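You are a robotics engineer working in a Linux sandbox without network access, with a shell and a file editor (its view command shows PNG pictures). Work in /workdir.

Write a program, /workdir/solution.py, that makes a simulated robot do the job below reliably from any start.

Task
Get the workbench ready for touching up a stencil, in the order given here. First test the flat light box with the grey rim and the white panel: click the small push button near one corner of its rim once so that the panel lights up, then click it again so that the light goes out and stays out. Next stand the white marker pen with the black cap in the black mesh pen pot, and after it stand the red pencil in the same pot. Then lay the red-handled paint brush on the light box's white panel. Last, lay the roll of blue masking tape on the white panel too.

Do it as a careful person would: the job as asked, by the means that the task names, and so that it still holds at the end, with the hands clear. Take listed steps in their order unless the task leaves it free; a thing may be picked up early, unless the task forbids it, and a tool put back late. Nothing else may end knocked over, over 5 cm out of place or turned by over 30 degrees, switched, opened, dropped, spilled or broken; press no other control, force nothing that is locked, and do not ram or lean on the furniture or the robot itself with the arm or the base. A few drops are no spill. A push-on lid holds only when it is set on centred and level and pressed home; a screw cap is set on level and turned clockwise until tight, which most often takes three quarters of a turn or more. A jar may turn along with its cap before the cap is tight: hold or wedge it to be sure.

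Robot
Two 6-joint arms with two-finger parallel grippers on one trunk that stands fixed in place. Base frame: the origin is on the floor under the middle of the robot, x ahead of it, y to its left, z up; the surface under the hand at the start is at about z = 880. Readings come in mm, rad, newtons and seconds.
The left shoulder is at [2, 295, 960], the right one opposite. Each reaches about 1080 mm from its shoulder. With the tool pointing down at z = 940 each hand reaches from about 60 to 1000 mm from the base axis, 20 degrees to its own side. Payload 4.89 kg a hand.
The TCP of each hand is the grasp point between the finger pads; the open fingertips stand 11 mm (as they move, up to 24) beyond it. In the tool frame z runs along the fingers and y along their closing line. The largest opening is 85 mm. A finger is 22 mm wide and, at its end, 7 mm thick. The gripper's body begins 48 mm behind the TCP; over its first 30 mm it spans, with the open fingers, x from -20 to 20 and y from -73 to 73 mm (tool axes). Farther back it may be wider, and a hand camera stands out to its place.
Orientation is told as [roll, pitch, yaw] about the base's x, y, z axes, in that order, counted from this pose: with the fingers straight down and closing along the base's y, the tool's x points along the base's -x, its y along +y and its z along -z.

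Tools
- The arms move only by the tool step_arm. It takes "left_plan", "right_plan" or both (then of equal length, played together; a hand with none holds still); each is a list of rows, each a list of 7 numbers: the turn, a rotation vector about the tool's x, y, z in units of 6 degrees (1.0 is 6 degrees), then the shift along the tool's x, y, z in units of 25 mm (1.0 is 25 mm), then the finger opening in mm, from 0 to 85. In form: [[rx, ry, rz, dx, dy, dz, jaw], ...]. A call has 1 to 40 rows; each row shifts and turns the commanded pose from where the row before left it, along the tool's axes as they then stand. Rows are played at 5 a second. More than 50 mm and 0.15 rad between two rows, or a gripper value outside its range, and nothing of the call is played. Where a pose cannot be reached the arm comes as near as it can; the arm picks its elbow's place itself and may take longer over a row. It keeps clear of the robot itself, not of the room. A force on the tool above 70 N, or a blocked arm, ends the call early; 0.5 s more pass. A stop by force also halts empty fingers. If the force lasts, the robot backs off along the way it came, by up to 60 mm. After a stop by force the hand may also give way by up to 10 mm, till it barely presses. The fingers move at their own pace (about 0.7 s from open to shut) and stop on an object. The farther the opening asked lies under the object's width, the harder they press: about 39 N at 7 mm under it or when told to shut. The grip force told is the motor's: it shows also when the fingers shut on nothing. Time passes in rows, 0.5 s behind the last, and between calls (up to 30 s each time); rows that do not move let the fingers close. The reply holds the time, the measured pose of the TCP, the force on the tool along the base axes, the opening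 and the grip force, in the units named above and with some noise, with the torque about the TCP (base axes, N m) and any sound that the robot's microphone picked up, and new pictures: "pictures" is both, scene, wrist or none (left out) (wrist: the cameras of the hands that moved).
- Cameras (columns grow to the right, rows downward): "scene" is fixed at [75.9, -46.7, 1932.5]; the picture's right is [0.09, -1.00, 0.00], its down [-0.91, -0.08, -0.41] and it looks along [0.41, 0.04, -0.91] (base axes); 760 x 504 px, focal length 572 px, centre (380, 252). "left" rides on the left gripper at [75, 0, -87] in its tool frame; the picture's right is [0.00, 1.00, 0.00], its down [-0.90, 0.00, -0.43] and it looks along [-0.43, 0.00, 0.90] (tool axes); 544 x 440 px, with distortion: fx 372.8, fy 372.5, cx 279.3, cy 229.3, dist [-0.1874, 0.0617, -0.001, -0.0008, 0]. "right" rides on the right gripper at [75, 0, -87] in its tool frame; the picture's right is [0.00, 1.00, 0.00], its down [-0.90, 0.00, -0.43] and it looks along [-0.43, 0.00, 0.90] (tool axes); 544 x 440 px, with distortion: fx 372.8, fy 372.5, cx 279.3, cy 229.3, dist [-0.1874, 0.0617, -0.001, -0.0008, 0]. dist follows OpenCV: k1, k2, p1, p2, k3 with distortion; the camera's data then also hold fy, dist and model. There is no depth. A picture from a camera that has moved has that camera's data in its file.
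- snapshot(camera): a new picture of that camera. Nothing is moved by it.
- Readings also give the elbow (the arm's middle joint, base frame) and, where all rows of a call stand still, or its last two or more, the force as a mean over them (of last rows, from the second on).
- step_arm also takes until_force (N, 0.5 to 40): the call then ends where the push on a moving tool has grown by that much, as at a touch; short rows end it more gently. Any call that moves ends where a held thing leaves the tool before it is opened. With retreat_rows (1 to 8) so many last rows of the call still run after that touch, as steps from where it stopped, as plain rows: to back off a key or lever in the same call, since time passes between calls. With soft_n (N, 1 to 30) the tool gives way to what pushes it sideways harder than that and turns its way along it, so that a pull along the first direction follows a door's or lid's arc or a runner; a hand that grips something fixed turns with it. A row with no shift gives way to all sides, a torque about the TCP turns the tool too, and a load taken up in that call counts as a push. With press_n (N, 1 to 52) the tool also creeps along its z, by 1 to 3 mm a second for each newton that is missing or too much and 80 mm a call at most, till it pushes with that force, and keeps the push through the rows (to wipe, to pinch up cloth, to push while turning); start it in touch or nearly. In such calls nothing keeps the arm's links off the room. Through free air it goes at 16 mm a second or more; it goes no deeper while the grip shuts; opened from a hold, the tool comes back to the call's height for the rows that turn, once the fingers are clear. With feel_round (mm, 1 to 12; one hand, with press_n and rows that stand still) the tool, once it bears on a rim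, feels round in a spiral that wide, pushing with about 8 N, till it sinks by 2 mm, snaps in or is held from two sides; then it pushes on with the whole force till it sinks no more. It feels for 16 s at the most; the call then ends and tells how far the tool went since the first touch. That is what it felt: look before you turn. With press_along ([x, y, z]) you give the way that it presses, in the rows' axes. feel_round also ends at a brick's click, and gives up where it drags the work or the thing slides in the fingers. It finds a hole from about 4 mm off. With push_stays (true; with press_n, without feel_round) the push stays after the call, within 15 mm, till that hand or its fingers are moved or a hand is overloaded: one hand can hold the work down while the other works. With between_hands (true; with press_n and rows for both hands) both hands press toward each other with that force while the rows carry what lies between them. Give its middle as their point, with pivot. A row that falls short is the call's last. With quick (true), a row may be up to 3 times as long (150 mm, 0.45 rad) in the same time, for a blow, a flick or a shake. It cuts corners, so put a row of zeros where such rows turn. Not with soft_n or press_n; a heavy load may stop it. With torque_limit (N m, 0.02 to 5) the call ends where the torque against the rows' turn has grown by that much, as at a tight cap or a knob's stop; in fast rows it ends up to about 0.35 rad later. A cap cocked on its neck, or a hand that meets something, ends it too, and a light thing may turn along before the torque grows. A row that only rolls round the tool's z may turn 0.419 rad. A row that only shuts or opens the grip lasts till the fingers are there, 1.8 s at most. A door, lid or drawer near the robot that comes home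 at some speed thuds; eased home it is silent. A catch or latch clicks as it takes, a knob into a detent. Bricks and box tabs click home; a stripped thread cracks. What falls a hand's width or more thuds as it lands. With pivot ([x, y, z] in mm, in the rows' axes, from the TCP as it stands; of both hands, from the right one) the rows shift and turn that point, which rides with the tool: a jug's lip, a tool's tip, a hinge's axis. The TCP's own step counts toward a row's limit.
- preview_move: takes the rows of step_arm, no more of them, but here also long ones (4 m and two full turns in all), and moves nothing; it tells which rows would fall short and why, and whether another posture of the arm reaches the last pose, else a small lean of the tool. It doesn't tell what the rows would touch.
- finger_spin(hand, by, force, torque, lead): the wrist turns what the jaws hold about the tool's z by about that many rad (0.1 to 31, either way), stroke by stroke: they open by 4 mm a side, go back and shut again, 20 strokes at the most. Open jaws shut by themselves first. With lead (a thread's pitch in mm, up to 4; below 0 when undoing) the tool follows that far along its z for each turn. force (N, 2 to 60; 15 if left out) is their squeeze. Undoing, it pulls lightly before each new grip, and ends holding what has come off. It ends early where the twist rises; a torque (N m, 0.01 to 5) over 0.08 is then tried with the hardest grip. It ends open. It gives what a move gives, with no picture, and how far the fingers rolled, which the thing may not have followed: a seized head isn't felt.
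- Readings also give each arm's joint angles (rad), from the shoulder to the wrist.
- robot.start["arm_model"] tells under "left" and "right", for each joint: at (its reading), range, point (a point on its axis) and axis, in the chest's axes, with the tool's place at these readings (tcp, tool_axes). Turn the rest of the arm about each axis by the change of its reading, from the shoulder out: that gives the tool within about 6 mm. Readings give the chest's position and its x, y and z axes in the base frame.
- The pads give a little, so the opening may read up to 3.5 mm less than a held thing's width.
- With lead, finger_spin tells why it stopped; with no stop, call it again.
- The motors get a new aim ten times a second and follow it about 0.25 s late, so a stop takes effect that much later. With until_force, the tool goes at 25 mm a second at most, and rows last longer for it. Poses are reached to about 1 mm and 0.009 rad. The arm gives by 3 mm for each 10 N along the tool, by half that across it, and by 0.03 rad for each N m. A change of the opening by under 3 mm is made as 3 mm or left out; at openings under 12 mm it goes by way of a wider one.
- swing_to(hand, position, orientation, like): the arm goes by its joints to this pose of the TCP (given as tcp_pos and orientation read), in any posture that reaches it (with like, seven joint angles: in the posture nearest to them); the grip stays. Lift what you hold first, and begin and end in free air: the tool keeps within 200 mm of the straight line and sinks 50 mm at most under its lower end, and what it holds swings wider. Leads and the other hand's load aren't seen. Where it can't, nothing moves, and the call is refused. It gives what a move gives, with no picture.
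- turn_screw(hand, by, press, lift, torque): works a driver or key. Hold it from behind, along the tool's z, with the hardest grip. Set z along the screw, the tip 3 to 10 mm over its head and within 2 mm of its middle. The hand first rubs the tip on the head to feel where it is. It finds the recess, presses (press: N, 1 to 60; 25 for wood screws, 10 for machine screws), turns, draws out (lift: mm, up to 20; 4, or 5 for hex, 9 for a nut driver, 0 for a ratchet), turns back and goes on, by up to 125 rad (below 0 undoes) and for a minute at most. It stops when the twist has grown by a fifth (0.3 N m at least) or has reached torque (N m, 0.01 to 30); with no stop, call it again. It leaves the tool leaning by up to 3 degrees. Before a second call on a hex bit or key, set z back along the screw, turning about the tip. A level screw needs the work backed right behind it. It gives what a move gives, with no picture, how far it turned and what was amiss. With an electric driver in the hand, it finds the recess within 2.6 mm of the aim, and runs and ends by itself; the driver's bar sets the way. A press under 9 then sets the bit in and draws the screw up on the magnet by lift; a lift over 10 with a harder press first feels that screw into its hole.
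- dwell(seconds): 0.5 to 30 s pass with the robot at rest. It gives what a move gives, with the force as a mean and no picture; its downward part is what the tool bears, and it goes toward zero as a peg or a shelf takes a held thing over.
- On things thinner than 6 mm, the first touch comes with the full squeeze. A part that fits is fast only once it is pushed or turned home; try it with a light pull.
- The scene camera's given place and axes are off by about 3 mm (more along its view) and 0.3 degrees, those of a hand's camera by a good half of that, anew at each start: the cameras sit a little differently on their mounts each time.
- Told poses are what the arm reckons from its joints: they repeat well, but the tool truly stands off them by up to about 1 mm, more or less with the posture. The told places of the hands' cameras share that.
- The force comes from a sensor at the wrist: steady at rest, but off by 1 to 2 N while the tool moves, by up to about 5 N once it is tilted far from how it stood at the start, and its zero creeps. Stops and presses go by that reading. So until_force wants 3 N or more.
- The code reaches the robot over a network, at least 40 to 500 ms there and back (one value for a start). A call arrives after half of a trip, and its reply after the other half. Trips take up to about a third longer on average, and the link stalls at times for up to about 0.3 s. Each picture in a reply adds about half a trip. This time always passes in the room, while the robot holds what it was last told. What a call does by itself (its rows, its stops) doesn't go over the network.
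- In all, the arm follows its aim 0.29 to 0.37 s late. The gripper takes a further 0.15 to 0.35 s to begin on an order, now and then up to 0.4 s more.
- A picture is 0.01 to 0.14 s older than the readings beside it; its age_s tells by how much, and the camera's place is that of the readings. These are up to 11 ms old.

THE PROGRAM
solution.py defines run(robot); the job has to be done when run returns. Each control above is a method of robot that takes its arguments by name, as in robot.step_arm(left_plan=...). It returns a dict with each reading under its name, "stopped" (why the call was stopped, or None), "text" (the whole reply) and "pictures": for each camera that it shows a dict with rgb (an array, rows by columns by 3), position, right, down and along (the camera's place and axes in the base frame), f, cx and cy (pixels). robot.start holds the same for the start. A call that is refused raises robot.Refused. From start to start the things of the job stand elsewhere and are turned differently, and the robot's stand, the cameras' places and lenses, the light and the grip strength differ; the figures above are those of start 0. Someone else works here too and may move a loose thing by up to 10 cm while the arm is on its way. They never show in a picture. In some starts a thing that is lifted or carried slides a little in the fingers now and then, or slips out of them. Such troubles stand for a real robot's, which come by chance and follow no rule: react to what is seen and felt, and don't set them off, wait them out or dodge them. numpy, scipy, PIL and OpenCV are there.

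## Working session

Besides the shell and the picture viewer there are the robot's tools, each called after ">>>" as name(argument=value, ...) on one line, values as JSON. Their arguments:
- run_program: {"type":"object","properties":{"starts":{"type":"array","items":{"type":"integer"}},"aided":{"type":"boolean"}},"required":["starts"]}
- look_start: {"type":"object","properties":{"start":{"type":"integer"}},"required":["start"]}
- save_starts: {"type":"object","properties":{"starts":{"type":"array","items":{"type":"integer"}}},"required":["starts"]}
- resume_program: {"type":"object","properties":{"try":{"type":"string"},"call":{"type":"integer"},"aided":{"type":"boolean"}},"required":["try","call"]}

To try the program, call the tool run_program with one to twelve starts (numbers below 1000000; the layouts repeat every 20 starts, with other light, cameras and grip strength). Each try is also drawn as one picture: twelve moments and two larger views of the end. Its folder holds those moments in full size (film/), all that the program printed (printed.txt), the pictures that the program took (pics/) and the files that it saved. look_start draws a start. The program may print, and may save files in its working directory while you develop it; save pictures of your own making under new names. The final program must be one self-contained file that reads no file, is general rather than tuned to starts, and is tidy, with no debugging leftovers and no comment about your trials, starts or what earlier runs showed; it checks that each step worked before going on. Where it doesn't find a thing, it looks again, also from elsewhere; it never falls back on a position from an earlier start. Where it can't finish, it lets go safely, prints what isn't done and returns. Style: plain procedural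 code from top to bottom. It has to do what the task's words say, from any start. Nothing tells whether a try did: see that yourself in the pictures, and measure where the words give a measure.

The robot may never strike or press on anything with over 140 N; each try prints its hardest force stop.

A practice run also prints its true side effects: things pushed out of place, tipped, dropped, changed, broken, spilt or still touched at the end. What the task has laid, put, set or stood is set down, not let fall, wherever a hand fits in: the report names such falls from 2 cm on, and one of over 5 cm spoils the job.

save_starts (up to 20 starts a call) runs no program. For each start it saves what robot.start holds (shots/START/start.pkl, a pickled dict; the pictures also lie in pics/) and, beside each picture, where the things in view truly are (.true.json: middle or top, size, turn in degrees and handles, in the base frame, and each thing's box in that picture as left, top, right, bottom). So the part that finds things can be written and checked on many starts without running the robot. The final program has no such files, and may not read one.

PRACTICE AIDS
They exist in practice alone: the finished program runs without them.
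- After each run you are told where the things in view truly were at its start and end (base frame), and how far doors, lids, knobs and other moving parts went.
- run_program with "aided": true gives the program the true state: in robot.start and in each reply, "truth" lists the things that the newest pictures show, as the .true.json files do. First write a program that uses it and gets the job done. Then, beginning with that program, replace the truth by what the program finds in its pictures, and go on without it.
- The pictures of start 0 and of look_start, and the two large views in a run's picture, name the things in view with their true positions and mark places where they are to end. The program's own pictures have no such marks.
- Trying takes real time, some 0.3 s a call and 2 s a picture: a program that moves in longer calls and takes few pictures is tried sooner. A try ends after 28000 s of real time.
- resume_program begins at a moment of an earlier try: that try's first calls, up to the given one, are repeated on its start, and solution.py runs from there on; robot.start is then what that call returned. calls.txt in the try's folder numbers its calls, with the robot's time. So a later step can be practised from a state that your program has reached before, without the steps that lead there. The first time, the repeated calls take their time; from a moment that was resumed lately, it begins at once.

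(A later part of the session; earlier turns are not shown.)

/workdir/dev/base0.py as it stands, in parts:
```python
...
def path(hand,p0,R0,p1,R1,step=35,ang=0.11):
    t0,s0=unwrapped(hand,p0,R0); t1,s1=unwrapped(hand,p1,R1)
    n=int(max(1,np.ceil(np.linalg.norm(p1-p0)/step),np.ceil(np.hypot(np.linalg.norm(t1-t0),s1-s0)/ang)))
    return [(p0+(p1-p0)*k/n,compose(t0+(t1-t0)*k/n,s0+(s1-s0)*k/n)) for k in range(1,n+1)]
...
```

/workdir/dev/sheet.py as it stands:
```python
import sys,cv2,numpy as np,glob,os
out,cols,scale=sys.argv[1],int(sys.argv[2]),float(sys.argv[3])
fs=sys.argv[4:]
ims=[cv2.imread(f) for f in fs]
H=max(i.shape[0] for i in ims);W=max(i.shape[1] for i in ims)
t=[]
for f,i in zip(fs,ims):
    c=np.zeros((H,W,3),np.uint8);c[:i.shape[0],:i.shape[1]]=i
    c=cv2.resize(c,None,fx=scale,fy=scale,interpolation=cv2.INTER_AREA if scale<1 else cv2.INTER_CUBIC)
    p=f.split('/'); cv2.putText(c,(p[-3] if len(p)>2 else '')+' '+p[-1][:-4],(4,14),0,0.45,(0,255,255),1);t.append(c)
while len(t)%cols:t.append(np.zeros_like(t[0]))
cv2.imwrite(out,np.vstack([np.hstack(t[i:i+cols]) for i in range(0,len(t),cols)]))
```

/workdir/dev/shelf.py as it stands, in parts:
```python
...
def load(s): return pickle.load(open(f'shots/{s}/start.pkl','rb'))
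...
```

>>> run_program(starts=[1,3,5,7,8,10,13,18], aided=true)

```text
start 1: the program ran to its end; ended at 221 s after 106 calls; force stops 0; side effects: none; picture: runs/004_start1/film.png
truly, at the start (base frame, mm): light box power button middle [820.0, -45.0, 902.0], slid to -0.0 (shut 0.0, open 2.0); black marker middle [448.0, -95.0, 888.0], turned 90.0 degrees; pen pot middle [430.0, 10.0, 929.0], turned 90.0 degrees; pencil middle [461.0, -283.0, 884.0], turned 111.0 degrees; paint brush middle [340.0, -150.0, 888.0], turned 90.0 degrees; light box top top [671.0, -210.0, 902.0], turned 90.0 degrees; masking tape middle [324.0, 108.0, 906.0], turned 73.0 degrees; iron heat dial middle [590.0, 135.0, 967.0], turned to 0.0 degrees (shut 0.0, open 270.0); marker cap middle [498.0, -95.0, 888.0], turned 90.0 degrees; light box middle [680.0, -210.0, 891.0], turned 90.0 degrees; iron middle [605.0, 135.0, 964.0], turned 180.0 degrees; ceramic iron rest middle [605.0, 135.0, 884.0], turned 90.0 degrees; mixing cup middle [395.0, 350.0, 928.0], turned 90.0 degrees; iron cord middle [620.0, 195.0, 901.0]
truly, at the end (base frame, mm): light box power button middle [820.0, -45.0, 902.0], slid to -0.0 (shut 0.0, open 2.0); black marker middle [419.0, 29.0, 954.0], turned 110.0 degrees; pen pot middle [430.0, 10.0, 929.0], turned 90.0 degrees; pencil middle [444.0, 14.0, 955.0], turned -156.0 degrees; paint brush middle [616.0, -259.0, 910.0], turned 90.0 degrees; light box top top [671.0, -210.0, 902.0], turned 90.0 degrees; masking tape middle [717.0, -113.0, 914.0], turned 80.0 degrees; mixing cup middle [395.0, 350.0, 928.0], turned 90.0 degrees; stirring stick middle [320.0, 350.0, 882.0], turned 90.0 degrees; kitchen scale tare button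 middle [339.0, 475.0, 899.0], slid to -0.0 (shut 0.0, open 2.0); heat gun middle [656.0, 406.0, 911.0], turned 90.0 degrees; kitchen scale middle [425.0, 530.0, 889.0], turned -90.0 degrees; heat gun switch middle [659.0, 344.0, 932.0], slid to -0.0 (shut 0.0, open 12.0); iron heat dial middle [572.0, 108.0, 967.0], turned to 0.0 degrees (shut 0.0, open 270.0); iron cord middle [621.0, 195.0, 904.0]; steel plate for the heat gun middle [652.0, 420.0, 881.0], turned 90.0 degrees
truly, parts that move: light box power button slides from 0 (shut) to 2 (open) mm: -0 at the start, -0 to 2 on the way, -0 at the end; iron heat dial turns from 0 (shut) to 270 (open) degrees: 0 at the start, 0 to 0 on the way, 0 at the end; heat gun switch slides from 0 (shut) to 12 (open) mm: -0 at the start, -0 to -0 on the way, -0 at the end; kitchen scale tare button slides from 0 (shut) to 2 (open) mm: -0 at the start, -0 to -0 on the way, -0 at the end

start 3: the program ran to its end; ended at 211 s after 109 calls; force stops 0; side effects: none; picture: runs/004_start3/film.png
truly, at the start (base frame, mm): light box power button middle [820.0, 105.0, 902.0], slid to -0.0 (shut 0.0, open 2.0); black marker middle [448.0, 55.0, 888.0], turned 90.0 degrees; pen pot middle [348.0, 144.0, 929.0], turned -98.0 degrees; pencil middle [420.0, -180.0, 884.0], turned 90.0 degrees; paint brush middle [347.0, -91.0, 888.0], turned -81.0 degrees; light box top top [671.0, -60.0, 902.0], turned 90.0 degrees; masking tape middle [327.0, 251.0, 903.0], turned 77.0 degrees; tub of green ink middle [775.0, -270.0, 1471.0], turned -90.0 degrees; tub of black ink middle [775.0, -385.0, 1471.0], turned -90.0 degrees; light box middle [680.0, -60.0, 891.0], turned 90.0 degrees; iron heat dial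 middle [590.0, 285.0, 967.0], turned to 0.0 degrees (shut 0.0, open 270.0); marker cap middle [498.0, 55.0, 888.0], turned 90.0 degrees; spare black shirt panel middle [579.0, -485.0, 880.0], its own corners [[843.0, -686.0, 880.0], [848.0, -288.0, 880.0], [314.0, -313.0, 880.0], [314.0, -650.0, 880.0]], 100% lying open
truly, at the end (base frame, mm): light box power button middle [820.0, 105.0, 902.0], slid to -0.0 (shut 0.0, open 2.0); black marker middle [366.0, 151.0, 946.0], turned 24.0 degrees; pen pot middle [348.0, 144.0, 929.0], turned -98.0 degrees; pencil middle [364.0, 139.0, 955.0], turned -174.0 degrees; paint brush middle [616.0, -110.0, 910.0], turned -90.0 degrees; light box top top [671.0, -60.0, 902.0], turned 90.0 degrees; masking tape middle [717.0, 36.0, 914.0], turned 70.0 degrees; marker cap middle [377.0, 158.0, 995.0], turned 24.0 degrees; iron heat dial middle [592.0, 287.0, 967.0], turned to 0.0 degrees (shut 0.0, open 270.0); mixing cup middle [395.0, 500.0, 928.0], turned 90.0 degrees; iron middle [607.0, 287.0, 964.0], turned 179.0 degrees; iron cord middle [623.0, 340.0, 902.0]; stirring stick middle [320.0, 500.0, 882.0], turned 90.0 degrees; ceramic iron rest middle [605.0, 285.0, 884.0], turned 90.0 degrees; spare black shirt panel middle [579.0, -485.0, 880.0], its own corners [[843.0, -686.0, 880.0], [848.0, -288.0, 880.0], [314.0, -313.0, 880.0], [314.0, -650.0, 880.0]], 100% lying open; heat gun switch middle [659.0, 494.0, 932.0], slid to -0.0 (shut 0.0, open 12.0)
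truly, parts that move: light box power button slides from 0 (shut) to 2 (open) mm: -0 at the start, -0 to 1.6 on the way, -0 at the end; iron heat dial turns from 0 (shut) to 270 (open) degrees: 0 at the start, 0 to 0 on the way, 0 at the end; heat gun switch slides from 0 (shut) to 12 (open) mm: -0 at the start, -0 to -0 on the way, -0 at the end

start 5: the program ran to its end; ended at 229 s after 107 calls; force stops 0; side effects: masking tape was let fall 3 cm into its place; picture: runs/004_start5/film.png
truly, at the start (base frame, mm): light box power button middle [720.0, 105.0, 902.0], slid to -0.0 (shut 0.0, open 2.0); black marker middle [348.0, 55.0, 888.0], turned 90.0 degrees; pen pot middle [304.0, 128.0, 929.0], turned -165.0 degrees; pencil middle [307.0, -61.0, 884.0], turned 105.0 degrees; paint brush middle [218.0, -75.0, 888.0], turned -83.0 degrees; light box top top [571.0, -60.0, 902.0], turned 90.0 degrees; masking tape middle [225.0, 261.0, 905.0], turned 72.0 degrees; iron heat dial middle [490.0, 285.0, 967.0], turned to 0.0 degrees (shut 0.0, open 270.0); iron middle [505.0, 285.0, 964.0], turned 180.0 degrees; marker cap middle [398.0, 55.0, 888.0], turned 90.0 degrees; light box middle [580.0, -60.0, 891.0], turned 90.0 degrees; iron cord middle [522.0, 346.0, 901.0]; ceramic iron rest middle [505.0, 285.0, 884.0], turned 90.0 degrees; mixing cup middle [295.0, 500.0, 928.0], turned 90.0 degrees; iron plug middle [788.0, 260.0, 1060.0], turned -90.0 degrees
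truly, at the end (base frame, mm): light box power button middle [720.0, 105.0, 902.0], slid to -0.0 (shut 0.0, open 2.0); black marker middle [320.0, 111.0, 944.0], turned 7.0 degrees; pen pot middle [308.0, 108.0, 929.0], turned -171.0 degrees; pencil middle [322.0, 98.0, 955.0], turned 171.0 degrees; paint brush middle [517.0, -111.0, 910.0], turned -90.0 degrees; light box top top [571.0, -60.0, 902.0], turned 90.0 degrees; masking tape middle [315.0, 224.0, 897.0], turned 52.0 degrees; iron heat dial middle [496.0, 286.0, 967.0], turned to 0.0 degrees (shut 0.0, open 270.0); iron middle [511.0, 286.0, 964.0], turned 179.0 degrees; iron cord middle [521.0, 341.0, 902.0]; ceramic iron rest middle [505.0, 285.0, 884.0], turned 90.0 degrees; marker cap middle [339.0, 116.0, 991.0], turned 7.0 degrees; heat gun switch middle [559.0, 494.0, 932.0], slid to -0.0 (shut 0.0, open 12.0); mixing cup middle [295.0, 500.0, 928.0], turned 90.0 degrees; spare black shirt panel middle [479.0, -485.0, 880.0], its own corners [[743.0, -686.0, 880.0], [748.0, -288.0, 880.0], [214.0, -313.0, 880.0], [214.0, -650.0, 880.0]], 100% lying open; heat gun middle [556.0, 556.0, 911.0], turned 90.0 degrees
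truly, parts that move: light box power button slides from 0 (shut) to 2 (open) mm: -0 at the start, -0 to 1.5 on the way, -0 at the end; iron heat dial turns from 0 (shut) to 270 (open) degrees: 0 at the start, 0 to 0 on the way, 0 at the end; heat gun switch slides from 0 (shut) to 12 (open) mm: -0 at the start, -0 to -0 on the way, -0 at the end; kitchen scale tare button slides from 0 (shut) to 2 (open) mm: -0 at the start, -0 to -0 on the way, -0 at the end

start 7: the program ran to its end; ended at 241 s after 119 calls; force stops 0; side effects: iron was pushed out of place; pot was pushed out of place; iron cord was pushed out of place; picture: runs/004_start7/film.png
truly, at the start (base frame, mm): light box power button middle [820.0, -45.0, 902.0], slid to -0.0 (shut 0.0, open 2.0); black marker middle [448.0, -95.0, 888.0], turned 90.0 degrees; pen pot middle [430.0, -25.0, 929.0], turned -97.0 degrees; pencil middle [382.0, -367.0, 884.0], turned 5.0 degrees; paint brush middle [303.0, -92.0, 888.0], turned 83.0 degrees; light box top top [671.0, -210.0, 902.0], turned 90.0 degrees; masking tape middle [324.0, 108.0, 906.0], turned 73.0 degrees; iron heat dial middle [590.0, 135.0, 967.0], turned to 0.0 degrees (shut 0.0, open 270.0); iron middle [605.0, 135.0, 964.0], turned 180.0 degrees; marker cap middle [498.0, -95.0, 888.0], turned 90.0 degrees; mixing cup middle [395.0, 350.0, 928.0], turned 90.0 degrees; ceramic iron rest middle [605.0, 135.0, 884.0], turned 90.0 degrees; iron cord middle [620.0, 195.0, 901.0]; stirring stick middle [320.0, 350.0, 882.0], turned 90.0 degrees
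truly, at the end (base frame, mm): light box power button middle [820.0, -45.0, 902.0], slid to -0.0 (shut 0.0, open 2.0); black marker middle [476.0, -188.0, 941.0], turned -29.0 degrees; pen pot middle [473.0, -186.0, 929.0], turned -69.0 degrees; pencil middle [516.0, -134.0, 884.0], turned -89.0 degrees; paint brush middle [613.0, -261.0, 910.0], turned 91.0 degrees; light box top top [671.0, -211.0, 902.0], turned 90.0 degrees; masking tape middle [715.0, -114.0, 914.0], turned 106.0 degrees; mixing cup middle [395.0, 350.0, 928.0], turned 90.0 degrees; marker cap middle [502.0, -194.0, 984.0], turned -30.0 degrees; stirring stick middle [320.0, 350.0, 882.0], turned 90.0 degrees; heat gun middle [656.0, 406.0, 911.0], turned 90.0 degrees; kitchen scale middle [425.0, 530.0, 889.0], turned -90.0 degrees; heat gun switch middle [659.0, 344.0, 932.0], slid to -0.0 (shut 0.0, open 12.0); steel plate for the heat gun middle [652.0, 420.0, 881.0], turned 90.0 degrees; ceramic iron rest middle [605.0, 134.0, 884.0], turned 90.0 degrees; light box middle [680.0, -211.0, 891.0], turned 90.0 degrees
truly, parts that move: light box power button slides from 0 (shut) to 2 (open) mm: -0 at the start, -0 to 1.1 on the way, -0 at the end; iron heat dial turns from 0 (shut) to 270 (open) degrees: 0 at the start, 0 to 0 on the way, 0 at the end; heat gun switch slides from 0 (shut) to 12 (open) mm: -0 at the start, -0 to -0 on the way, -0 at the end; kitchen scale tare button slides from 0 (shut) to 2 (open) mm: -0 at the start, -0 to -0 on the way, -0 at the end

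start 8: the program ran to its end; ended at 230 s after 117 calls; force stops 0; side effects: pot was pushed out of place; picture: runs/004_start8/film.png
truly, at the start (base frame, mm): light box power button middle [720.0, 5.0, 902.0], slid to -0.0 (shut 0.0, open 2.0); black marker middle [348.0, -45.0, 888.0], turned 90.0 degrees; pen pot middle [330.0, 60.0, 929.0], turned 90.0 degrees; pencil middle [191.0, -178.0, 884.0], turned -87.0 degrees; paint brush middle [271.0, -196.0, 888.0], turned -85.0 degrees; light box top top [571.0, -160.0, 902.0], turned 90.0 degrees; masking tape middle [227.0, 151.0, 904.0], turned 77.0 degrees; iron heat dial middle [490.0, 185.0, 967.0], turned to 0.0 degrees (shut 0.0, open 270.0); funnel middle [675.0, 160.0, 1492.0], turned -90.0 degrees; light box middle [580.0, -160.0, 891.0], turned 90.0 degrees; measuring jug middle [675.0, -30.0, 1502.0], turned -90.0 degrees; spare black shirt panel middle [479.0, -585.0, 880.0], its own corners [[743.0, -785.0, 880.0], [748.0, -387.0, 880.0], [214.0, -413.0, 880.0], [214.0, -750.0, 880.0]], 100% lying open; iron middle [505.0, 186.0, 964.0], turned 180.0 degrees; marker cap middle [398.0, -45.0, 888.0], turned 90.0 degrees; ceramic iron rest middle [505.0, 185.0, 884.0], turned 90.0 degrees; iron cord middle [519.0, 244.0, 901.0]
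truly, at the end (base frame, mm): light box power button middle [720.0, 5.0, 902.0], slid to -0.0 (shut 0.0, open 2.0); black marker middle [374.0, 19.0, 954.0], turned 99.0 degrees; pen pot middle [381.0, -2.0, 929.0], turned 78.0 degrees; pencil middle [394.0, 8.0, 955.0], turned -121.0 degrees; paint brush middle [517.0, -210.0, 910.0], turned -90.0 degrees; light box top top [571.0, -160.0, 902.0], turned 90.0 degrees; masking tape middle [326.0, 86.0, 897.0], turned 65.0 degrees; iron heat dial middle [492.0, 187.0, 967.0], turned to 0.0 degrees (shut 0.0, open 270.0); heat gun switch middle [558.0, 394.0, 932.0], slid to -0.0 (shut 0.0, open 12.0); mixing cup middle [295.0, 400.0, 928.0], turned 90.0 degrees; heat gun middle [556.0, 457.0, 911.0], turned 90.0 degrees; iron cord middle [519.0, 241.0, 901.0]; iron middle [507.0, 187.0, 964.0], turned 179.0 degrees; ceramic iron rest middle [505.0, 185.0, 884.0], turned 90.0 degrees; steel plate for the heat gun middle [552.0, 470.0, 881.0], turned 90.0 degrees; stirring stick middle [220.0, 400.0, 882.0], turned 90.0 degrees
truly, parts that move: light box power button slides from 0 (shut) to 2 (open) mm: -0 at the start, -0 to 1 on the way, -0 at the end; iron heat dial turns from 0 (shut) to 270 (open) degrees: 0 at the start, 0 to 0 on the way, 0 at the end; heat gun switch slides from 0 (shut) to 12 (open) mm: -0 at the start, -0 to -0 on the way, -0 at the end

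start 10: the program ran to its end; ended at 246 s after 107 calls; force stops 0; side effects: none; picture: runs/004_start10/film.png
truly, at the start (base frame, mm): light box power button middle [720.0, 5.0, 902.0], slid to -0.0 (shut 0.0, open 2.0); black marker middle [348.0, -45.0, 888.0], turned 90.0 degrees; pen pot middle [233.0, 38.0, 929.0], turned -94.0 degrees; pencil middle [363.0, -240.0, 884.0], turned -104.0 degrees; paint brush middle [226.0, -193.0, 888.0], turned 82.0 degrees; light box top top [571.0, -160.0, 902.0], turned 90.0 degrees; masking tape middle [224.0, 158.0, 906.0], turned 73.0 degrees; iron heat dial middle [490.0, 185.0, 967.0], turned to 0.0 degrees (shut 0.0, open 270.0); iron middle [505.0, 185.0, 964.0], turned 180.0 degrees; marker cap middle [398.0, -45.0, 888.0], turned 90.0 degrees; light box middle [580.0, -160.0, 891.0], turned 90.0 degrees; ceramic iron rest middle [505.0, 185.0, 884.0], turned 90.0 degrees; iron cord middle [520.0, 245.0, 901.0]; spare black shirt panel middle [479.0, -585.0, 880.0], its own corners [[743.0, -786.0, 880.0], [748.0, -388.0, 880.0], [214.0, -413.0, 880.0], [214.0, -750.0, 880.0]], 100% lying open; iron plug middle [788.0, 160.0, 1060.0], turned -90.0 degrees
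truly, at the end (base frame, mm): light box power button middle [720.0, 5.0, 902.0], slid to -0.0 (shut 0.0, open 2.0); black marker middle [254.0, 38.0, 946.0], turned 51.0 degrees; pen pot middle [233.0, 34.0, 929.0], turned -96.0 degrees; pencil middle [244.0, 46.0, 955.0], turned -118.0 degrees; paint brush middle [517.0, -211.0, 910.0], turned 90.0 degrees; light box top top [571.0, -160.0, 902.0], turned 90.0 degrees; masking tape middle [307.0, 124.0, 897.0], turned 49.0 degrees; iron heat dial middle [491.0, 186.0, 967.0], turned to 0.0 degrees (shut 0.0, open 270.0); heat gun switch middle [559.0, 394.0, 932.0], slid to -0.0 (shut 0.0, open 12.0); mixing cup middle [295.0, 400.0, 928.0], turned 90.0 degrees; heat gun middle [556.0, 456.0, 911.0], turned 90.0 degrees; iron cord middle [524.0, 243.0, 901.0]; iron middle [506.0, 186.0, 964.0], turned 180.0 degrees; ceramic iron rest middle [505.0, 185.0, 884.0], turned 90.0 degrees; steel plate for the heat gun middle [552.0, 470.0, 881.0], turned 90.0 degrees; stirring stick middle [220.0, 400.0, 882.0], turned 90.0 degrees
truly, parts that move: light box power button slides from 0 (shut) to 2 (open) mm: -0 at the start, -0 to 1.2 on the way, -0 at the end; iron heat dial turns from 0 (shut) to 270 (open) degrees: 0 at the start, 0 to 0 on the way, 0 at the end; heat gun switch slides from 0 (shut) to 12 (open) mm: -0 at the start, -0 to -0 on the way, -0 at the end; kitchen scale tare button slides from 0 (shut) to 2 (open) mm: -0 at the start, -0 to -0 on the way, -0 at the end

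start 13: the program ran to its end; ended at 207 s after 107 calls; force stops 0; side effects: none; picture: runs/004_start13/film.png
truly, at the start (base frame, mm): light box power button middle [820.0, 5.0, 902.0], slid to -0.0 (shut 0.0, open 2.0); black marker middle [448.0, -45.0, 888.0], turned 90.0 degrees; pen pot middle [430.0, 60.0, 929.0], turned 90.0 degrees; pencil middle [398.0, -351.0, 884.0], turned -176.0 degrees; paint brush middle [340.0, -100.0, 888.0], turned 90.0 degrees; light box top top [671.0, -160.0, 902.0], turned 90.0 degrees; masking tape middle [324.0, 158.0, 906.0], turned 73.0 degrees; iron heat dial middle [590.0, 185.0, 967.0], turned to 0.0 degrees (shut 0.0, open 270.0); marker cap middle [498.0, -45.0, 888.0], turned 90.0 degrees; iron middle [605.0, 185.0, 964.0], turned 180.0 degrees
truly, at the end (base frame, mm): black marker middle [419.0, 79.0, 954.0], turned 109.0 degrees; pen pot middle [430.0, 60.0, 929.0], turned 90.0 degrees; pencil middle [446.0, 58.0, 955.0], turned -163.0 degrees; paint brush middle [616.0, -210.0, 910.0], turned 90.0 degrees; light box top top [671.0, -160.0, 902.0], turned 90.0 degrees; masking tape middle [716.0, -64.0, 914.0], turned 66.0 degrees; mixing cup middle [395.0, 400.0, 928.0], turned 90.0 degrees; stirring stick middle [320.0, 400.0, 882.0], turned 90.0 degrees; iron heat dial middle [592.0, 186.0, 967.0], turned to 0.0 degrees (shut 0.0, open 270.0); heat gun middle [656.0, 456.0, 911.0], turned 90.0 degrees; heat gun switch middle [659.0, 394.0, 932.0], slid to -0.0 (shut 0.0, open 12.0); iron middle [607.0, 186.0, 964.0], turned 179.0 degrees; iron cord middle [623.0, 241.0, 902.0]; kitchen scale middle [425.0, 580.0, 889.0], turned -90.0 degrees; ceramic iron rest middle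 [605.0, 185.0, 884.0], turned 90.0 degrees; marker cap middle [426.0, 68.0, 905.0], turned 109.0 degrees
truly, parts that move: light box power button slides from 0 (shut) to 2 (open) mm: -0 at the start, -0 to 1.1 on the way, -0 at the end; iron heat dial turns from 0 (shut) to 270 (open) degrees: 0 at the start, 0 to 0 on the way, 0 at the end; heat gun switch slides from 0 (shut) to 12 (open) mm: -0 at the start, -0 to -0 on the way, -0 at the end

start 18: the program ran to its end; ended at 184 s after 105 calls; force stops 0; side effects: pencil was dropped, not set down; masking tape was let fall 3 cm into its place; picture: runs/004_start18/film.png
truly, at the start (base frame, mm): light box power button middle [720.0, 55.0, 902.0], slid to -0.0 (shut 0.0, open 2.0); black marker middle [348.0, 5.0, 888.0], turned 90.0 degrees; pen pot middle [291.0, 72.0, 929.0], turned -87.0 degrees; pencil middle [358.0, -144.0, 884.0], turned 89.0 degrees; paint brush middle [233.0, -220.0, 888.0], turned -89.0 degrees; light box top top [571.0, -110.0, 902.0], turned 90.0 degrees; masking tape middle [224.0, 208.0, 906.0], turned 73.0 degrees; iron heat dial middle [490.0, 235.0, 967.0], turned to 0.0 degrees (shut 0.0, open 270.0); iron middle [505.0, 235.0, 964.0], turned 180.0 degrees; ceramic iron rest middle [505.0, 235.0, 884.0], turned 90.0 degrees; iron cord middle [520.0, 295.0, 901.0]; marker cap middle [398.0, 5.0, 888.0], turned 90.0 degrees; funnel middle [675.0, 210.0, 1492.0], turned -90.0 degrees; iron plug middle [788.0, 210.0, 1060.0], turned -90.0 degrees; light box middle [580.0, -110.0, 891.0], turned 90.0 degrees; heat gun switch middle [559.0, 444.0, 932.0], slid to -0.0 (shut 0.0, open 12.0)
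truly, at the end (base frame, mm): light box power button middle [720.0, 55.0, 902.0], slid to -0.0 (shut 0.0, open 2.0); black marker middle [310.0, 77.0, 946.0], turned 25.0 degrees; pen pot middle [291.0, 72.0, 929.0], turned -87.0 degrees; pencil middle [347.0, -83.0, 884.0], turned 109.0 degrees; paint brush middle [517.0, -161.0, 910.0], turned -90.0 degrees; light box top top [571.0, -110.0, 902.0], turned 90.0 degrees; masking tape middle [245.0, 237.0, 914.0], turned 46.0 degrees; iron heat dial middle [493.0, 236.0, 967.0], turned to 0.0 degrees (shut 0.0, open 270.0); iron middle [508.0, 236.0, 964.0], turned 179.0 degrees; iron cord middle [514.0, 288.0, 902.0]; mixing cup middle [295.0, 450.0, 928.0], turned 90.0 degrees; heat gun middle [556.0, 506.0, 911.0], turned 90.0 degrees; ceramic iron rest middle [505.0, 235.0, 884.0], turned 90.0 degrees; marker cap middle [321.0, 80.0, 995.0], turned 25.0 degrees; spare black shirt panel middle [479.0, -535.0, 880.0], its own corners [[743.0, -736.0, 880.0], [748.0, -338.0, 880.0], [214.0, -363.0, 880.0], [214.0, -700.0, 880.0]], 100% lying open; steel plate for the heat gun middle [552.0, 520.0, 881.0], turned 90.0 degrees
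truly, parts that move: light box power button slides from 0 (shut) to 2 (open) mm: -0 at the start, -0 to 1.5 on the way, -0 at the end; iron heat dial turns from 0 (shut) to 270 (open) degrees: 0 at the start, 0 to 0 on the way, 0 at the end; heat gun switch slides from 0 (shut) to 12 (open) mm: -0 at the start, -0 to -0 on the way, -0 at the end
```

```bash
cd /workdir; ls runs/004_start5 | head -8; for s in 5 8 10 18 1 7; do echo == $s; awk '/grasp tape/{f=1} f' runs/004_start$s/log.txt | sed 's/stopped in row/ST/; s/the force on the tool changed.*/touch/' | cut -c1-200 | sed -n '4,40p' | grep -v 'grasp tape' | awk 'NR==1||NR>3' | head -11; done
```

```text
calls.txt
film
film.png
log.txt
pics
printed.txt
solution.py
v001.pkl
== 5
  t195 l [ 215.2  289.5 1017.4] err [ 0.2 -0.3  0.1] F [-0.8, 0.0, -0.2] jaw 40.4 0.0 
  t202 l [228.6 303.8 929.7] err [-0.7 -0.3  0.1] F [-0.1, 0.6, 0.0] jaw 40.4 0.1 
  t204 l [228.6 303.8 929.7] err [0. 0. 0.] F [0.2, 0.0, 0.0] jaw 18.8 39.0 
  t206 l [228.9 304.8 979. ] err [ 0.3  1.  -0.7] F [-0.1, 0.4, -2.4] jaw 18.0 38.8 
SPY lifted masking tape [225.0, 262.0, 955.0] yaw 71.0 tilt 11 [931.0, 978.0] in hand [ -0.5 -46.6  15.8]
   route left 32 -0.8
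SPY over box masking tape [225.0, 262.0, 955.0] yaw 71.0 tilt 11 [931.0, 978.0] in hand [ -0.5 -46.6  15.8]
NOT OK
  t216 l [296.3 265.8 971.4] err [-1.6 -0.1  1.7] F [-0.3, 0.0, -2.1] jaw 18.0 39.0 
  t222 l [332.3 244.1 966.8] err [-34.5  17.    6.5] F [-0.6, 0.2, -2.0] jaw 18.0 38.2 ST 24 (left hand): touch
  t224 l [332.2 244.2 966.8] err [-0.1  0.1  0. ] F [-0.9, 0.0, -0.7] jaw 36.4 0.0 
== 8
  t197 l [ 218.8  181.1 1015.7] err [ 0.4 -0.  -0.3] F [0.3, 0.6, -0.3] jaw 40.0 0.0 
  t204 l [231.7 194.5 928. ] err [0.  0.1 0. ] F [0.3, 0.5, 0.1] jaw 40.0 0.1 
  t206 l [231.7 194.5 928.1] err [0.  0.  0.1] F [0.3, 0.5, -0.1] jaw 19.6 40.4 
  t208 l [231.7 194.2 977.3] err [ 0.  -0.3 -0.8] F [0.1, 0.5, -1.7] jaw 19.2 40.3 
SPY lifted masking tape [228.0, 152.0, 955.0] yaw 77.0 tilt 9 [932.0, 978.0] in hand [ -0.8 -45.5  15. ]
   route left 34 -1.1
SPY over box masking tape [228.0, 152.0, 955.0] yaw 77.0 tilt 9 [932.0, 978.0] in hand [ -0.8 -45.5  15. ]
NOT OK
  t217 l [301.4 155.3 969.7] err [-0.2 -1.2  1.6] F [-0.3, 1.0, -1.7] jaw 19.2 40.7 
  t223 l [348.2 130.4 964.7] err [-23.3  11.5   5.9] F [0.6, 0.0, -1.3] jaw 19.2 40.7 ST 29 (left hand): touch
  t226 l [348.  130.1 964.7] err [-0.2 -0.3  0. ] F [-0.3, -0.2, -0.2] jaw 37.6 0.2 
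== 10
  t209 l [ 212.5  184.7 1018.4] err [ 0.  -0.7 -0.1] F [0.4, 1.3, 0.3] jaw 40.0 0.1 
  t216 l [227.4 200.9 930.6] err [-0.5  0.1 -0.5] F [1.1, 0.0, -0.2] jaw 40.0 0.1 
  t219 l [227.3 200.9 930.6] err [-0.1  0.   0. ] F [0.7, -0.2, 0.2] jaw 19.2 39.8 
  t221 l [227.2 200.9 981.1] err [-0.1  0.   0.5] F [0.8, 1.6, -1.7] jaw 18.4 39.2 
SPY lifted masking tape [224.0, 159.0, 958.0] yaw 72.0 tilt 12 [933.0, 982.0] in hand [ -0.8 -45.7  14.5]
   route left 34 -0.9
SPY over box masking tape [224.0, 159.0, 958.0] yaw 72.0 tilt 12 [933.0, 982.0] in hand [ -0.8 -45.7  14.5]
NOT OK
  t232 l [295.8 163.7 969.9] err [-0.7  1.  -1.4] F [-0.2, 1.6, -1.0] jaw 18.4 39.8 
  t237 l [327.  144.9 964.5] err [-38.9  20.3   3.1] F [0.3, 0.9, -1.1] jaw 18.4 39.7 ST 21 (left hand): touch
  t239 l [327.  145.  964.5] err [0.  0.1 0. ] F [0.4, 1.0, -0.3] jaw 36.5 0.0 
== 18
  t164 l [ 212.6  235.4 1017.8] err [ 0.1  0.  -0.7] F [0.0, -0.8, 1.2] jaw 40.1 0.1 
  t171 l [227.6 250.8 931.2] err [-0.3  0.   0.1] F [-0.4, -0.9, 1.0] jaw 40.1 0.0 
  t173 l [228.1 250.4 930.9] err [ 0.5 -0.4 -0.3] F [-0.6, -1.2, 0.8] jaw 19.0 26.8 
  t175 l [227.2 250.8 980.3] err [-0.9  0.4 -0.6] F [-4.1, -1.2, -2.0] jaw 18.0 26.9 
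SPY lifted masking tape [223.0, 208.0, 958.0] yaw 70.0 tilt 14 [927.0, 989.0] in hand [ -0.3 -46.5  13.5]
   route left 31 -1.0
SPY over box masking tape [224.0, 208.0, 958.0] yaw 69.0 tilt 15 [927.0, 989.0] in hand [ -1.3 -46.4  13.7]
NOT OK
  t177 l [229.7 248.2 981.1] err [-67.   35.6  10.4] F [0.9, -7.9, -0.2] jaw 16.7 26.6 ST 3 (left hand): touch
  t180 l [230.1 248.6 981.1] err [0.4 0.4 0. ] F [-0.7, -1.1, 1.1] jaw 35.4 0.0 
  t182 l [ 229.8  249.6 1071.1] err [-0.3  1.   0. ] F [-0.1, -1.2, 0.3] jaw 35.4 0.0 
== 1
  t185 l [ 322.   134.2 1014.2] err [-0.4  0.3  0.8] F [0.2, 0.7, 0.5] jaw 39.7 0.0 
  t192 l [334.2 145.  924.6] err [ 0.8  0.1 -0.2] F [-0.6, -0.2, 0.4] jaw 39.7 0.0 
  t194 l [334.2 144.8 924.8] err [ 0.  -0.2  0.2] F [-0.4, -1.1, 1.2] jaw 18.9 29.7 
  t196 l [332.6 144.8 973.6] err [-1.6  0.  -1.2] F [-4.3, -1.6, -0.9] jaw 18.9 29.5 
SPY lifted masking tape [328.0, 101.0, 955.0] yaw 88.0 tilt 8 [933.0, 976.0] in hand [ -1.4 -46.2  12.2]
   route left 31 5.0
  t204 l [729.5 -69.9 971. ] err [ 0.6 -0.2  5.3] F [0.3, -0.5, -0.5] jaw 18.9 29.4 
  t205 l [728.6 -70.2 965.1] err [-0.3 -0.5 -0.6] F [0.1, -0.7, -0.3] jaw 18.9 29.5 
SPY over box masking tape [717.0, -114.0, 951.0] yaw 82.0 tilt 4 [935.0, 968.0] in hand [ -0.3 -45.4  14. ]
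  t210 l [729.5 -69.9 931.8] err [ 0.6 -0.2  7.1] F [1.0, 0.5, 1.0] jaw 18.9 30.0 ST 20 (left hand): touch
  t213 l [729.2 -69.9 931.9] err [-0.3  0.   0.1] F [0.9, -0.3, 0.4] jaw 37.2 0.1 
== 7
  t186 l [ 336.1 -114.7 1015.9] err [ 0.3  0.1 -0.3] F [1.0, -0.7, -2.1] jaw 39.9 0.0 
  t193 l [388.6 -61.8 967.1] err [-0.6 -0.4 -0. ] F [1.1, -0.6, -2.4] jaw 39.9 0.1 
  t196 l [388.6 -61.8 967.2] err [0.  0.  0.1] F [0.9, -0.8, -2.6] jaw 0.0 22.7 
  t198 l [ 389.1  -60.8 1017.3] err [0.5 1.  0.1] F [1.1, -0.2, -2.7] jaw 0.0 22.6 
SPY lifted masking tape [763.0, -124.0, 914.0] yaw 101.0 tilt 0 [902.0, 927.0] in hand [-215.6 -224.3  240.1]
   route left 17 35.7
  t203 l [ 420.3  345.2 1128.4] err [ 0.3  0.2 -1.6] F [-0.4, -0.2, 0.0] jaw 39.9 0.1 
   route left 25 4.6
  t210 l [ 753.4  -78.5 1019.8] err [-1.4 -0.8 -0.6] F [-0.3, -0.9, 0.9] jaw 39.9 0.1 
  t211 l [ 754.8  -78.6 1020.4] err [-0.  -0.9  0. ] F [-0.2, -0.1, 0.7] jaw 39.9 0.1 
  t216 l [755.  -76.6 938.5] err [0.2 1.1 0.1] F [0.0, 0.2, 0.7] jaw 39.9 0.0 
```

```bash
cd /workdir; cat > dev/pk.py <<'E'
import sys,pickle,glob,cv2,numpy as np
def items(run):
    for f in sorted(glob.glob(run+'/v*.pkl')):
        d=pickle.load(open(f,'rb')); d['file']=f; yield d
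def sheet(out,ims,cols,scale=1.0):
    H=max(i.shape[0] for _,i in ims);W=max(i.shape[1] for _,i in ims);t=[]
    for l,i in ims:
        c=np.zeros((H,W,3),np.uint8);c[:i.shape[0],:i.shape[1]]=i[:,:,::-1]
        c=cv2.resize(c,None,fx=scale,fy=scale,interpolation=cv2.INTER_AREA if scale<1 else cv2.INTER_CUBIC)
        cv2.putText(c,l,(4,14),0,0.45,(0,255,255),1);t.append(c)
    while len(t)%cols:t.append(np.zeros_like(t[0]))
    cv2.imwrite(out,np.vstack([np.hstack(t[i:i+cols]) for i in range(0,len(t),cols)]))
E
python3 - <<'E'
import sys; sys.path.insert(0,'dev')
from pk import *
ims=[]
for s in (1,7,18):
    for d in items(f'runs/004_start{s}'):
        if d['tag'] and d['tag'].startswith('tape') and d['tag'] in('tape low','tape lifted','tape over box') and len([1 for l,_ in ims if l.startswith(f'{s} ')])<3: ims.append((f'{s} '+d['tag'],d['picture']['rgb']))
sheet('dev/s.png',ims,3,0.8)
E
ls runs/004_start7/film
```

```text
00_0s.png
01_15s.png
02_30s.png
03_60s.png
04_78s.png
05_96s.png
06_115s.png
07_131s.png
08_153s.png
09_191s.png
10_216s.png
11_241s.png
```

View /workdir/dev/s.png

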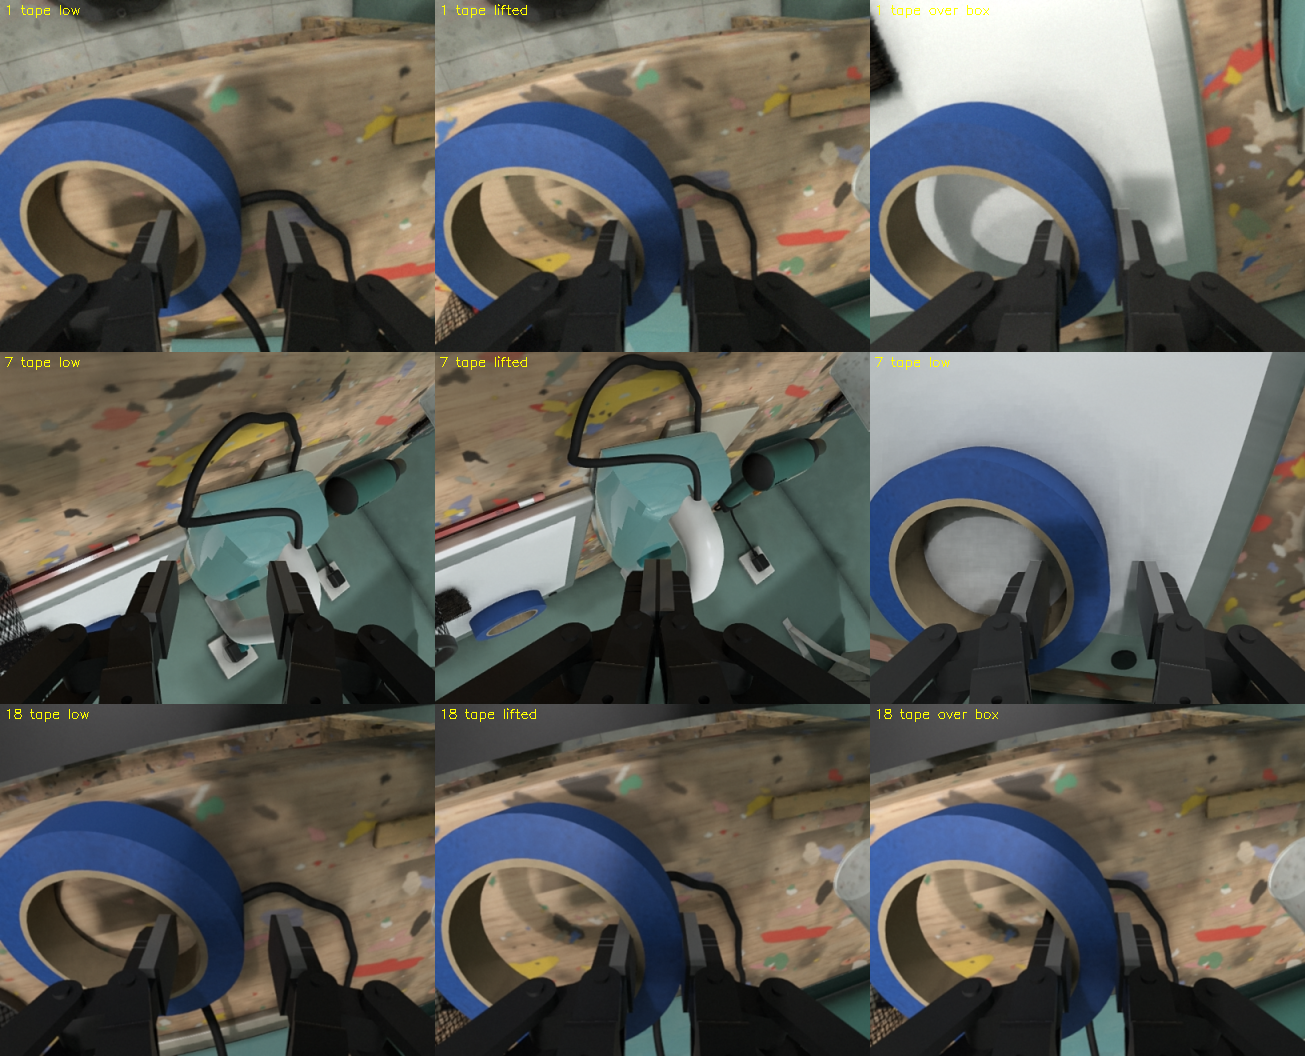

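View /workdir/runs/004_start7/film.png

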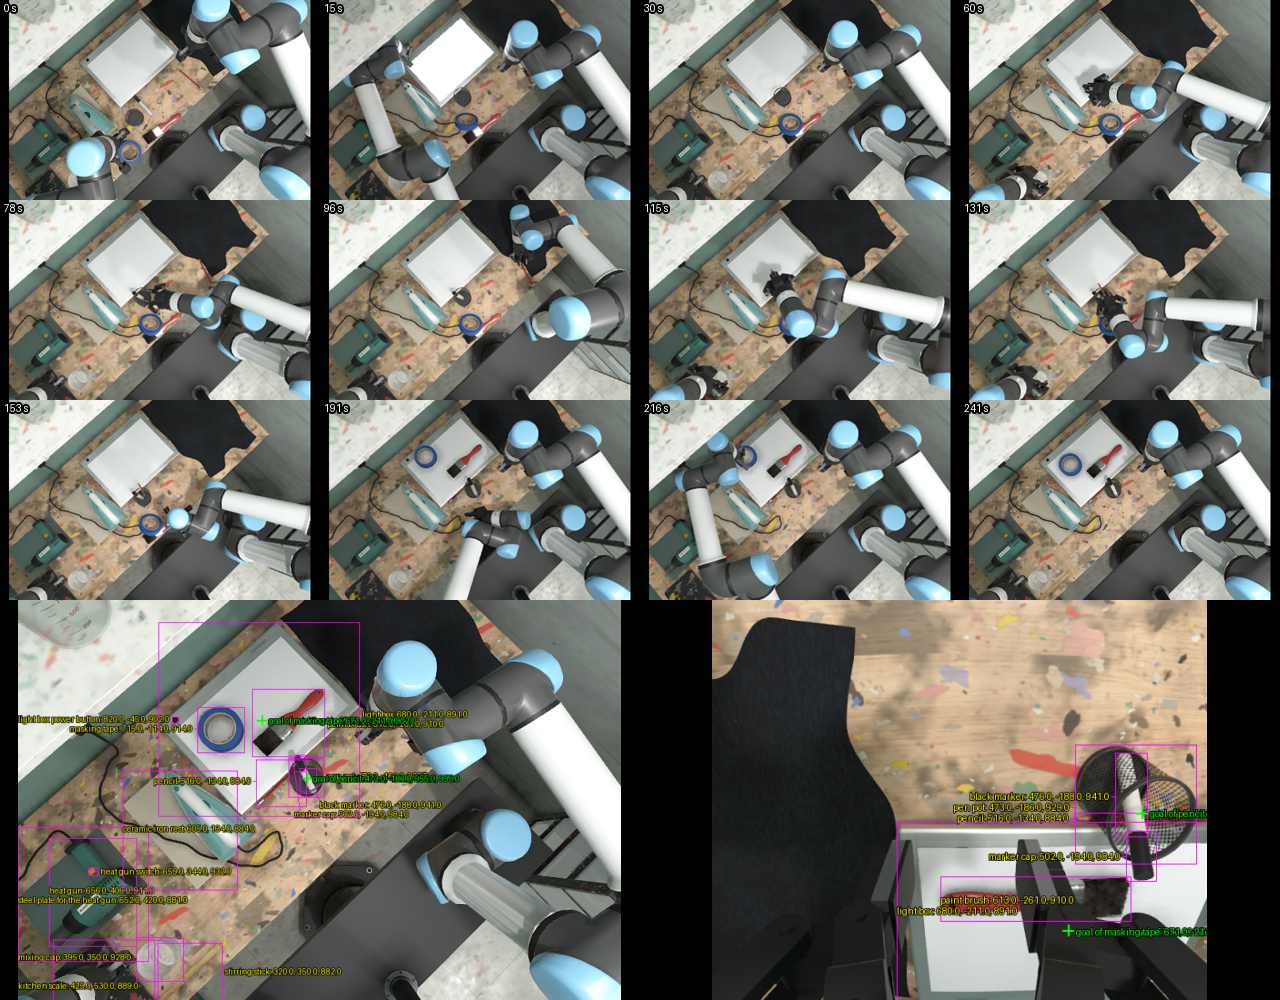

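```bash
cd /workdir; head -14 runs/004_start7/log.txt | sed 's/stopped in row/ST/; s/the force on the tool changed.*/touch/' | cut -c1-170; python3 - <<'E'
import sys; sys.path.insert(0,'dev')
from pk import *
for s in (7,1,18):
  last=None
  for d in items(f'runs/004_start{s}'):
    T=d['truth']; cur={n:T[n]['centre'] for n in('iron heat dial','masking tape','pen pot') if n in T}
    ch={n:c for n,c in cur.items() if last and n in last and np.abs(np.array(c)-last[n]).max()>1.5}
    if last is None: print(s,'first',d['now']['time'],cur); last={}
    elif ch: print(s,d['now']['time'],d['tag'],ch)
    last.update(cur)
E
python3 dev/sheet.py dev/s.png 2 1 runs/004_start7/film/00_0s.png runs/004_start7/pics/$(ls runs/004_start7/pics | grep scene.png | sed -n 2p) runs/004_start7/film/01_15s.png runs/004_start7/film/02_30s.png
```

```text
   route left 9 91.0
  t3 l [ 419.6  345.5 1129. ] err [-0.4  0.5 -1. ] F [0.2, -0.2, 0.8] jaw 40.5 0.1 
   route right 4 78.5
  t4 r [ 420.2 -344.8 1129.8] err [ 0.2  0.2 -0.2] F [0.4, 0.1, 0.2] jaw 39.6 0.1 
   route left 0 -inf
  t10 l [820.6 -43.8 939.3] err [0.6 1.2 1.3] F [-0.7, -0.3, 0.2] jaw 0.0 21.2 
  t15 l [821.  -45.4 926.4] err [ 1.  -0.4  6.4] F [0.0, 0.7, 2.6] jaw 0.0 19.5 heard: click ST 19 (left hand): touch
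  t16 l [819.5 -45.2 936.7] err [-0.5 -0.2 -1.3] F [-0.3, -0.5, -0.6] jaw 0.0 21.4 
  t20 l [820.1 -45.  926.4] err [0.1 0.  6.4] F [0.0, 0.4, 2.7] jaw 0.0 18.9 heard: click ST 16 (left hand): touch
  t22 l [820.1 -45.1 936.8] err [ 0.1 -0.1 -1.2] F [-0.2, 0.1, -0.1] jaw 0.0 21.5 
  t24 l [819.  -44.3 963.5] err [ -1.1   0.8 -53.3] F [0.0, -0.2, 0.5] jaw 0.0 21.3 
   route left 17 -45.5
  t28 l [ 417.3  342.6 1130.2] err [-2.7 -2.4  0.2] F [-0.3, 0.1, 0.5] jaw 39.9 0.0 
  t29 l [ 420.6  345.4 1130.6] err [0.6 0.4 0.6] F [-0.3, -0.2, 0.1] jaw 39.9 0.0 
7 first 4.5 {'iron heat dial': [590.0, 135.0, 967.0], 'masking tape': [324.0, 108.0, 906.0], 'pen pot': [430.0, -25.0, 929.0]}
7 9.8 None {'iron heat dial': [612.0, 43.0, 965.0], 'masking tape': [379.0, -54.0, 933.0], 'pen pot': [478.0, -121.0, 929.0]}
7 29.3 None {'masking tape': [355.0, -59.0, 923.0]}
7 59.5 marker over pot {'iron heat dial': [585.0, 49.0, 965.0]}
7 160.3 brush lifted {'masking tape': [437.0, -94.0, 936.0], 'pen pot': [481.0, -124.0, 929.0]}
7 165.5 brush over box {'masking tape': [414.0, -89.0, 934.0], 'pen pot': [457.0, -168.0, 929.0]}
7 190.9 tape low {'masking tape': [763.0, -124.0, 914.0], 'pen pot': [473.0, -186.0, 929.0]}
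7 222.6 tape lifted {'masking tape': [762.0, -123.0, 964.0]}
7 224.9 tape over box {'masking tape': [715.0, -114.0, 950.0]}
7 234.6 tape away {'masking tape': [715.0, -114.0, 914.0]}
1 first 4.5 {'iron heat dial': [590.0, 135.0, 967.0], 'masking tape': [324.0, 108.0, 906.0], 'pen pot': [430.0, 10.0, 929.0]}
1 9.8 None {'iron heat dial': [608.0, 83.0, 967.0], 'masking tape': [360.0, 104.0, 906.0]}
1 27.6 None {'iron heat dial': [571.0, 105.0, 967.0], 'masking tape': [328.0, 101.0, 902.0]}
1 196.0 tape lifted {'iron heat dial': [572.0, 108.0, 967.0], 'masking tape': [328.0, 101.0, 955.0]}
1 205.0 tape over box {'masking tape': [717.0, -114.0, 951.0]}
1 214.6 tape away {'masking tape': [717.0, -113.0, 914.0]}
18 first 4.2 {'iron heat dial': [490.0, 235.0, 967.0], 'masking tape': [224.0, 208.0, 906.0], 'pen pot': [291.0, 72.0, 929.0]}
18 174.8 tape lifted {'iron heat dial': [493.0, 236.0, 967.0], 'masking tape': [223.0, 208.0, 958.0]}
18 181.6 tape away {'masking tape': [245.0, 237.0, 914.0]}
```

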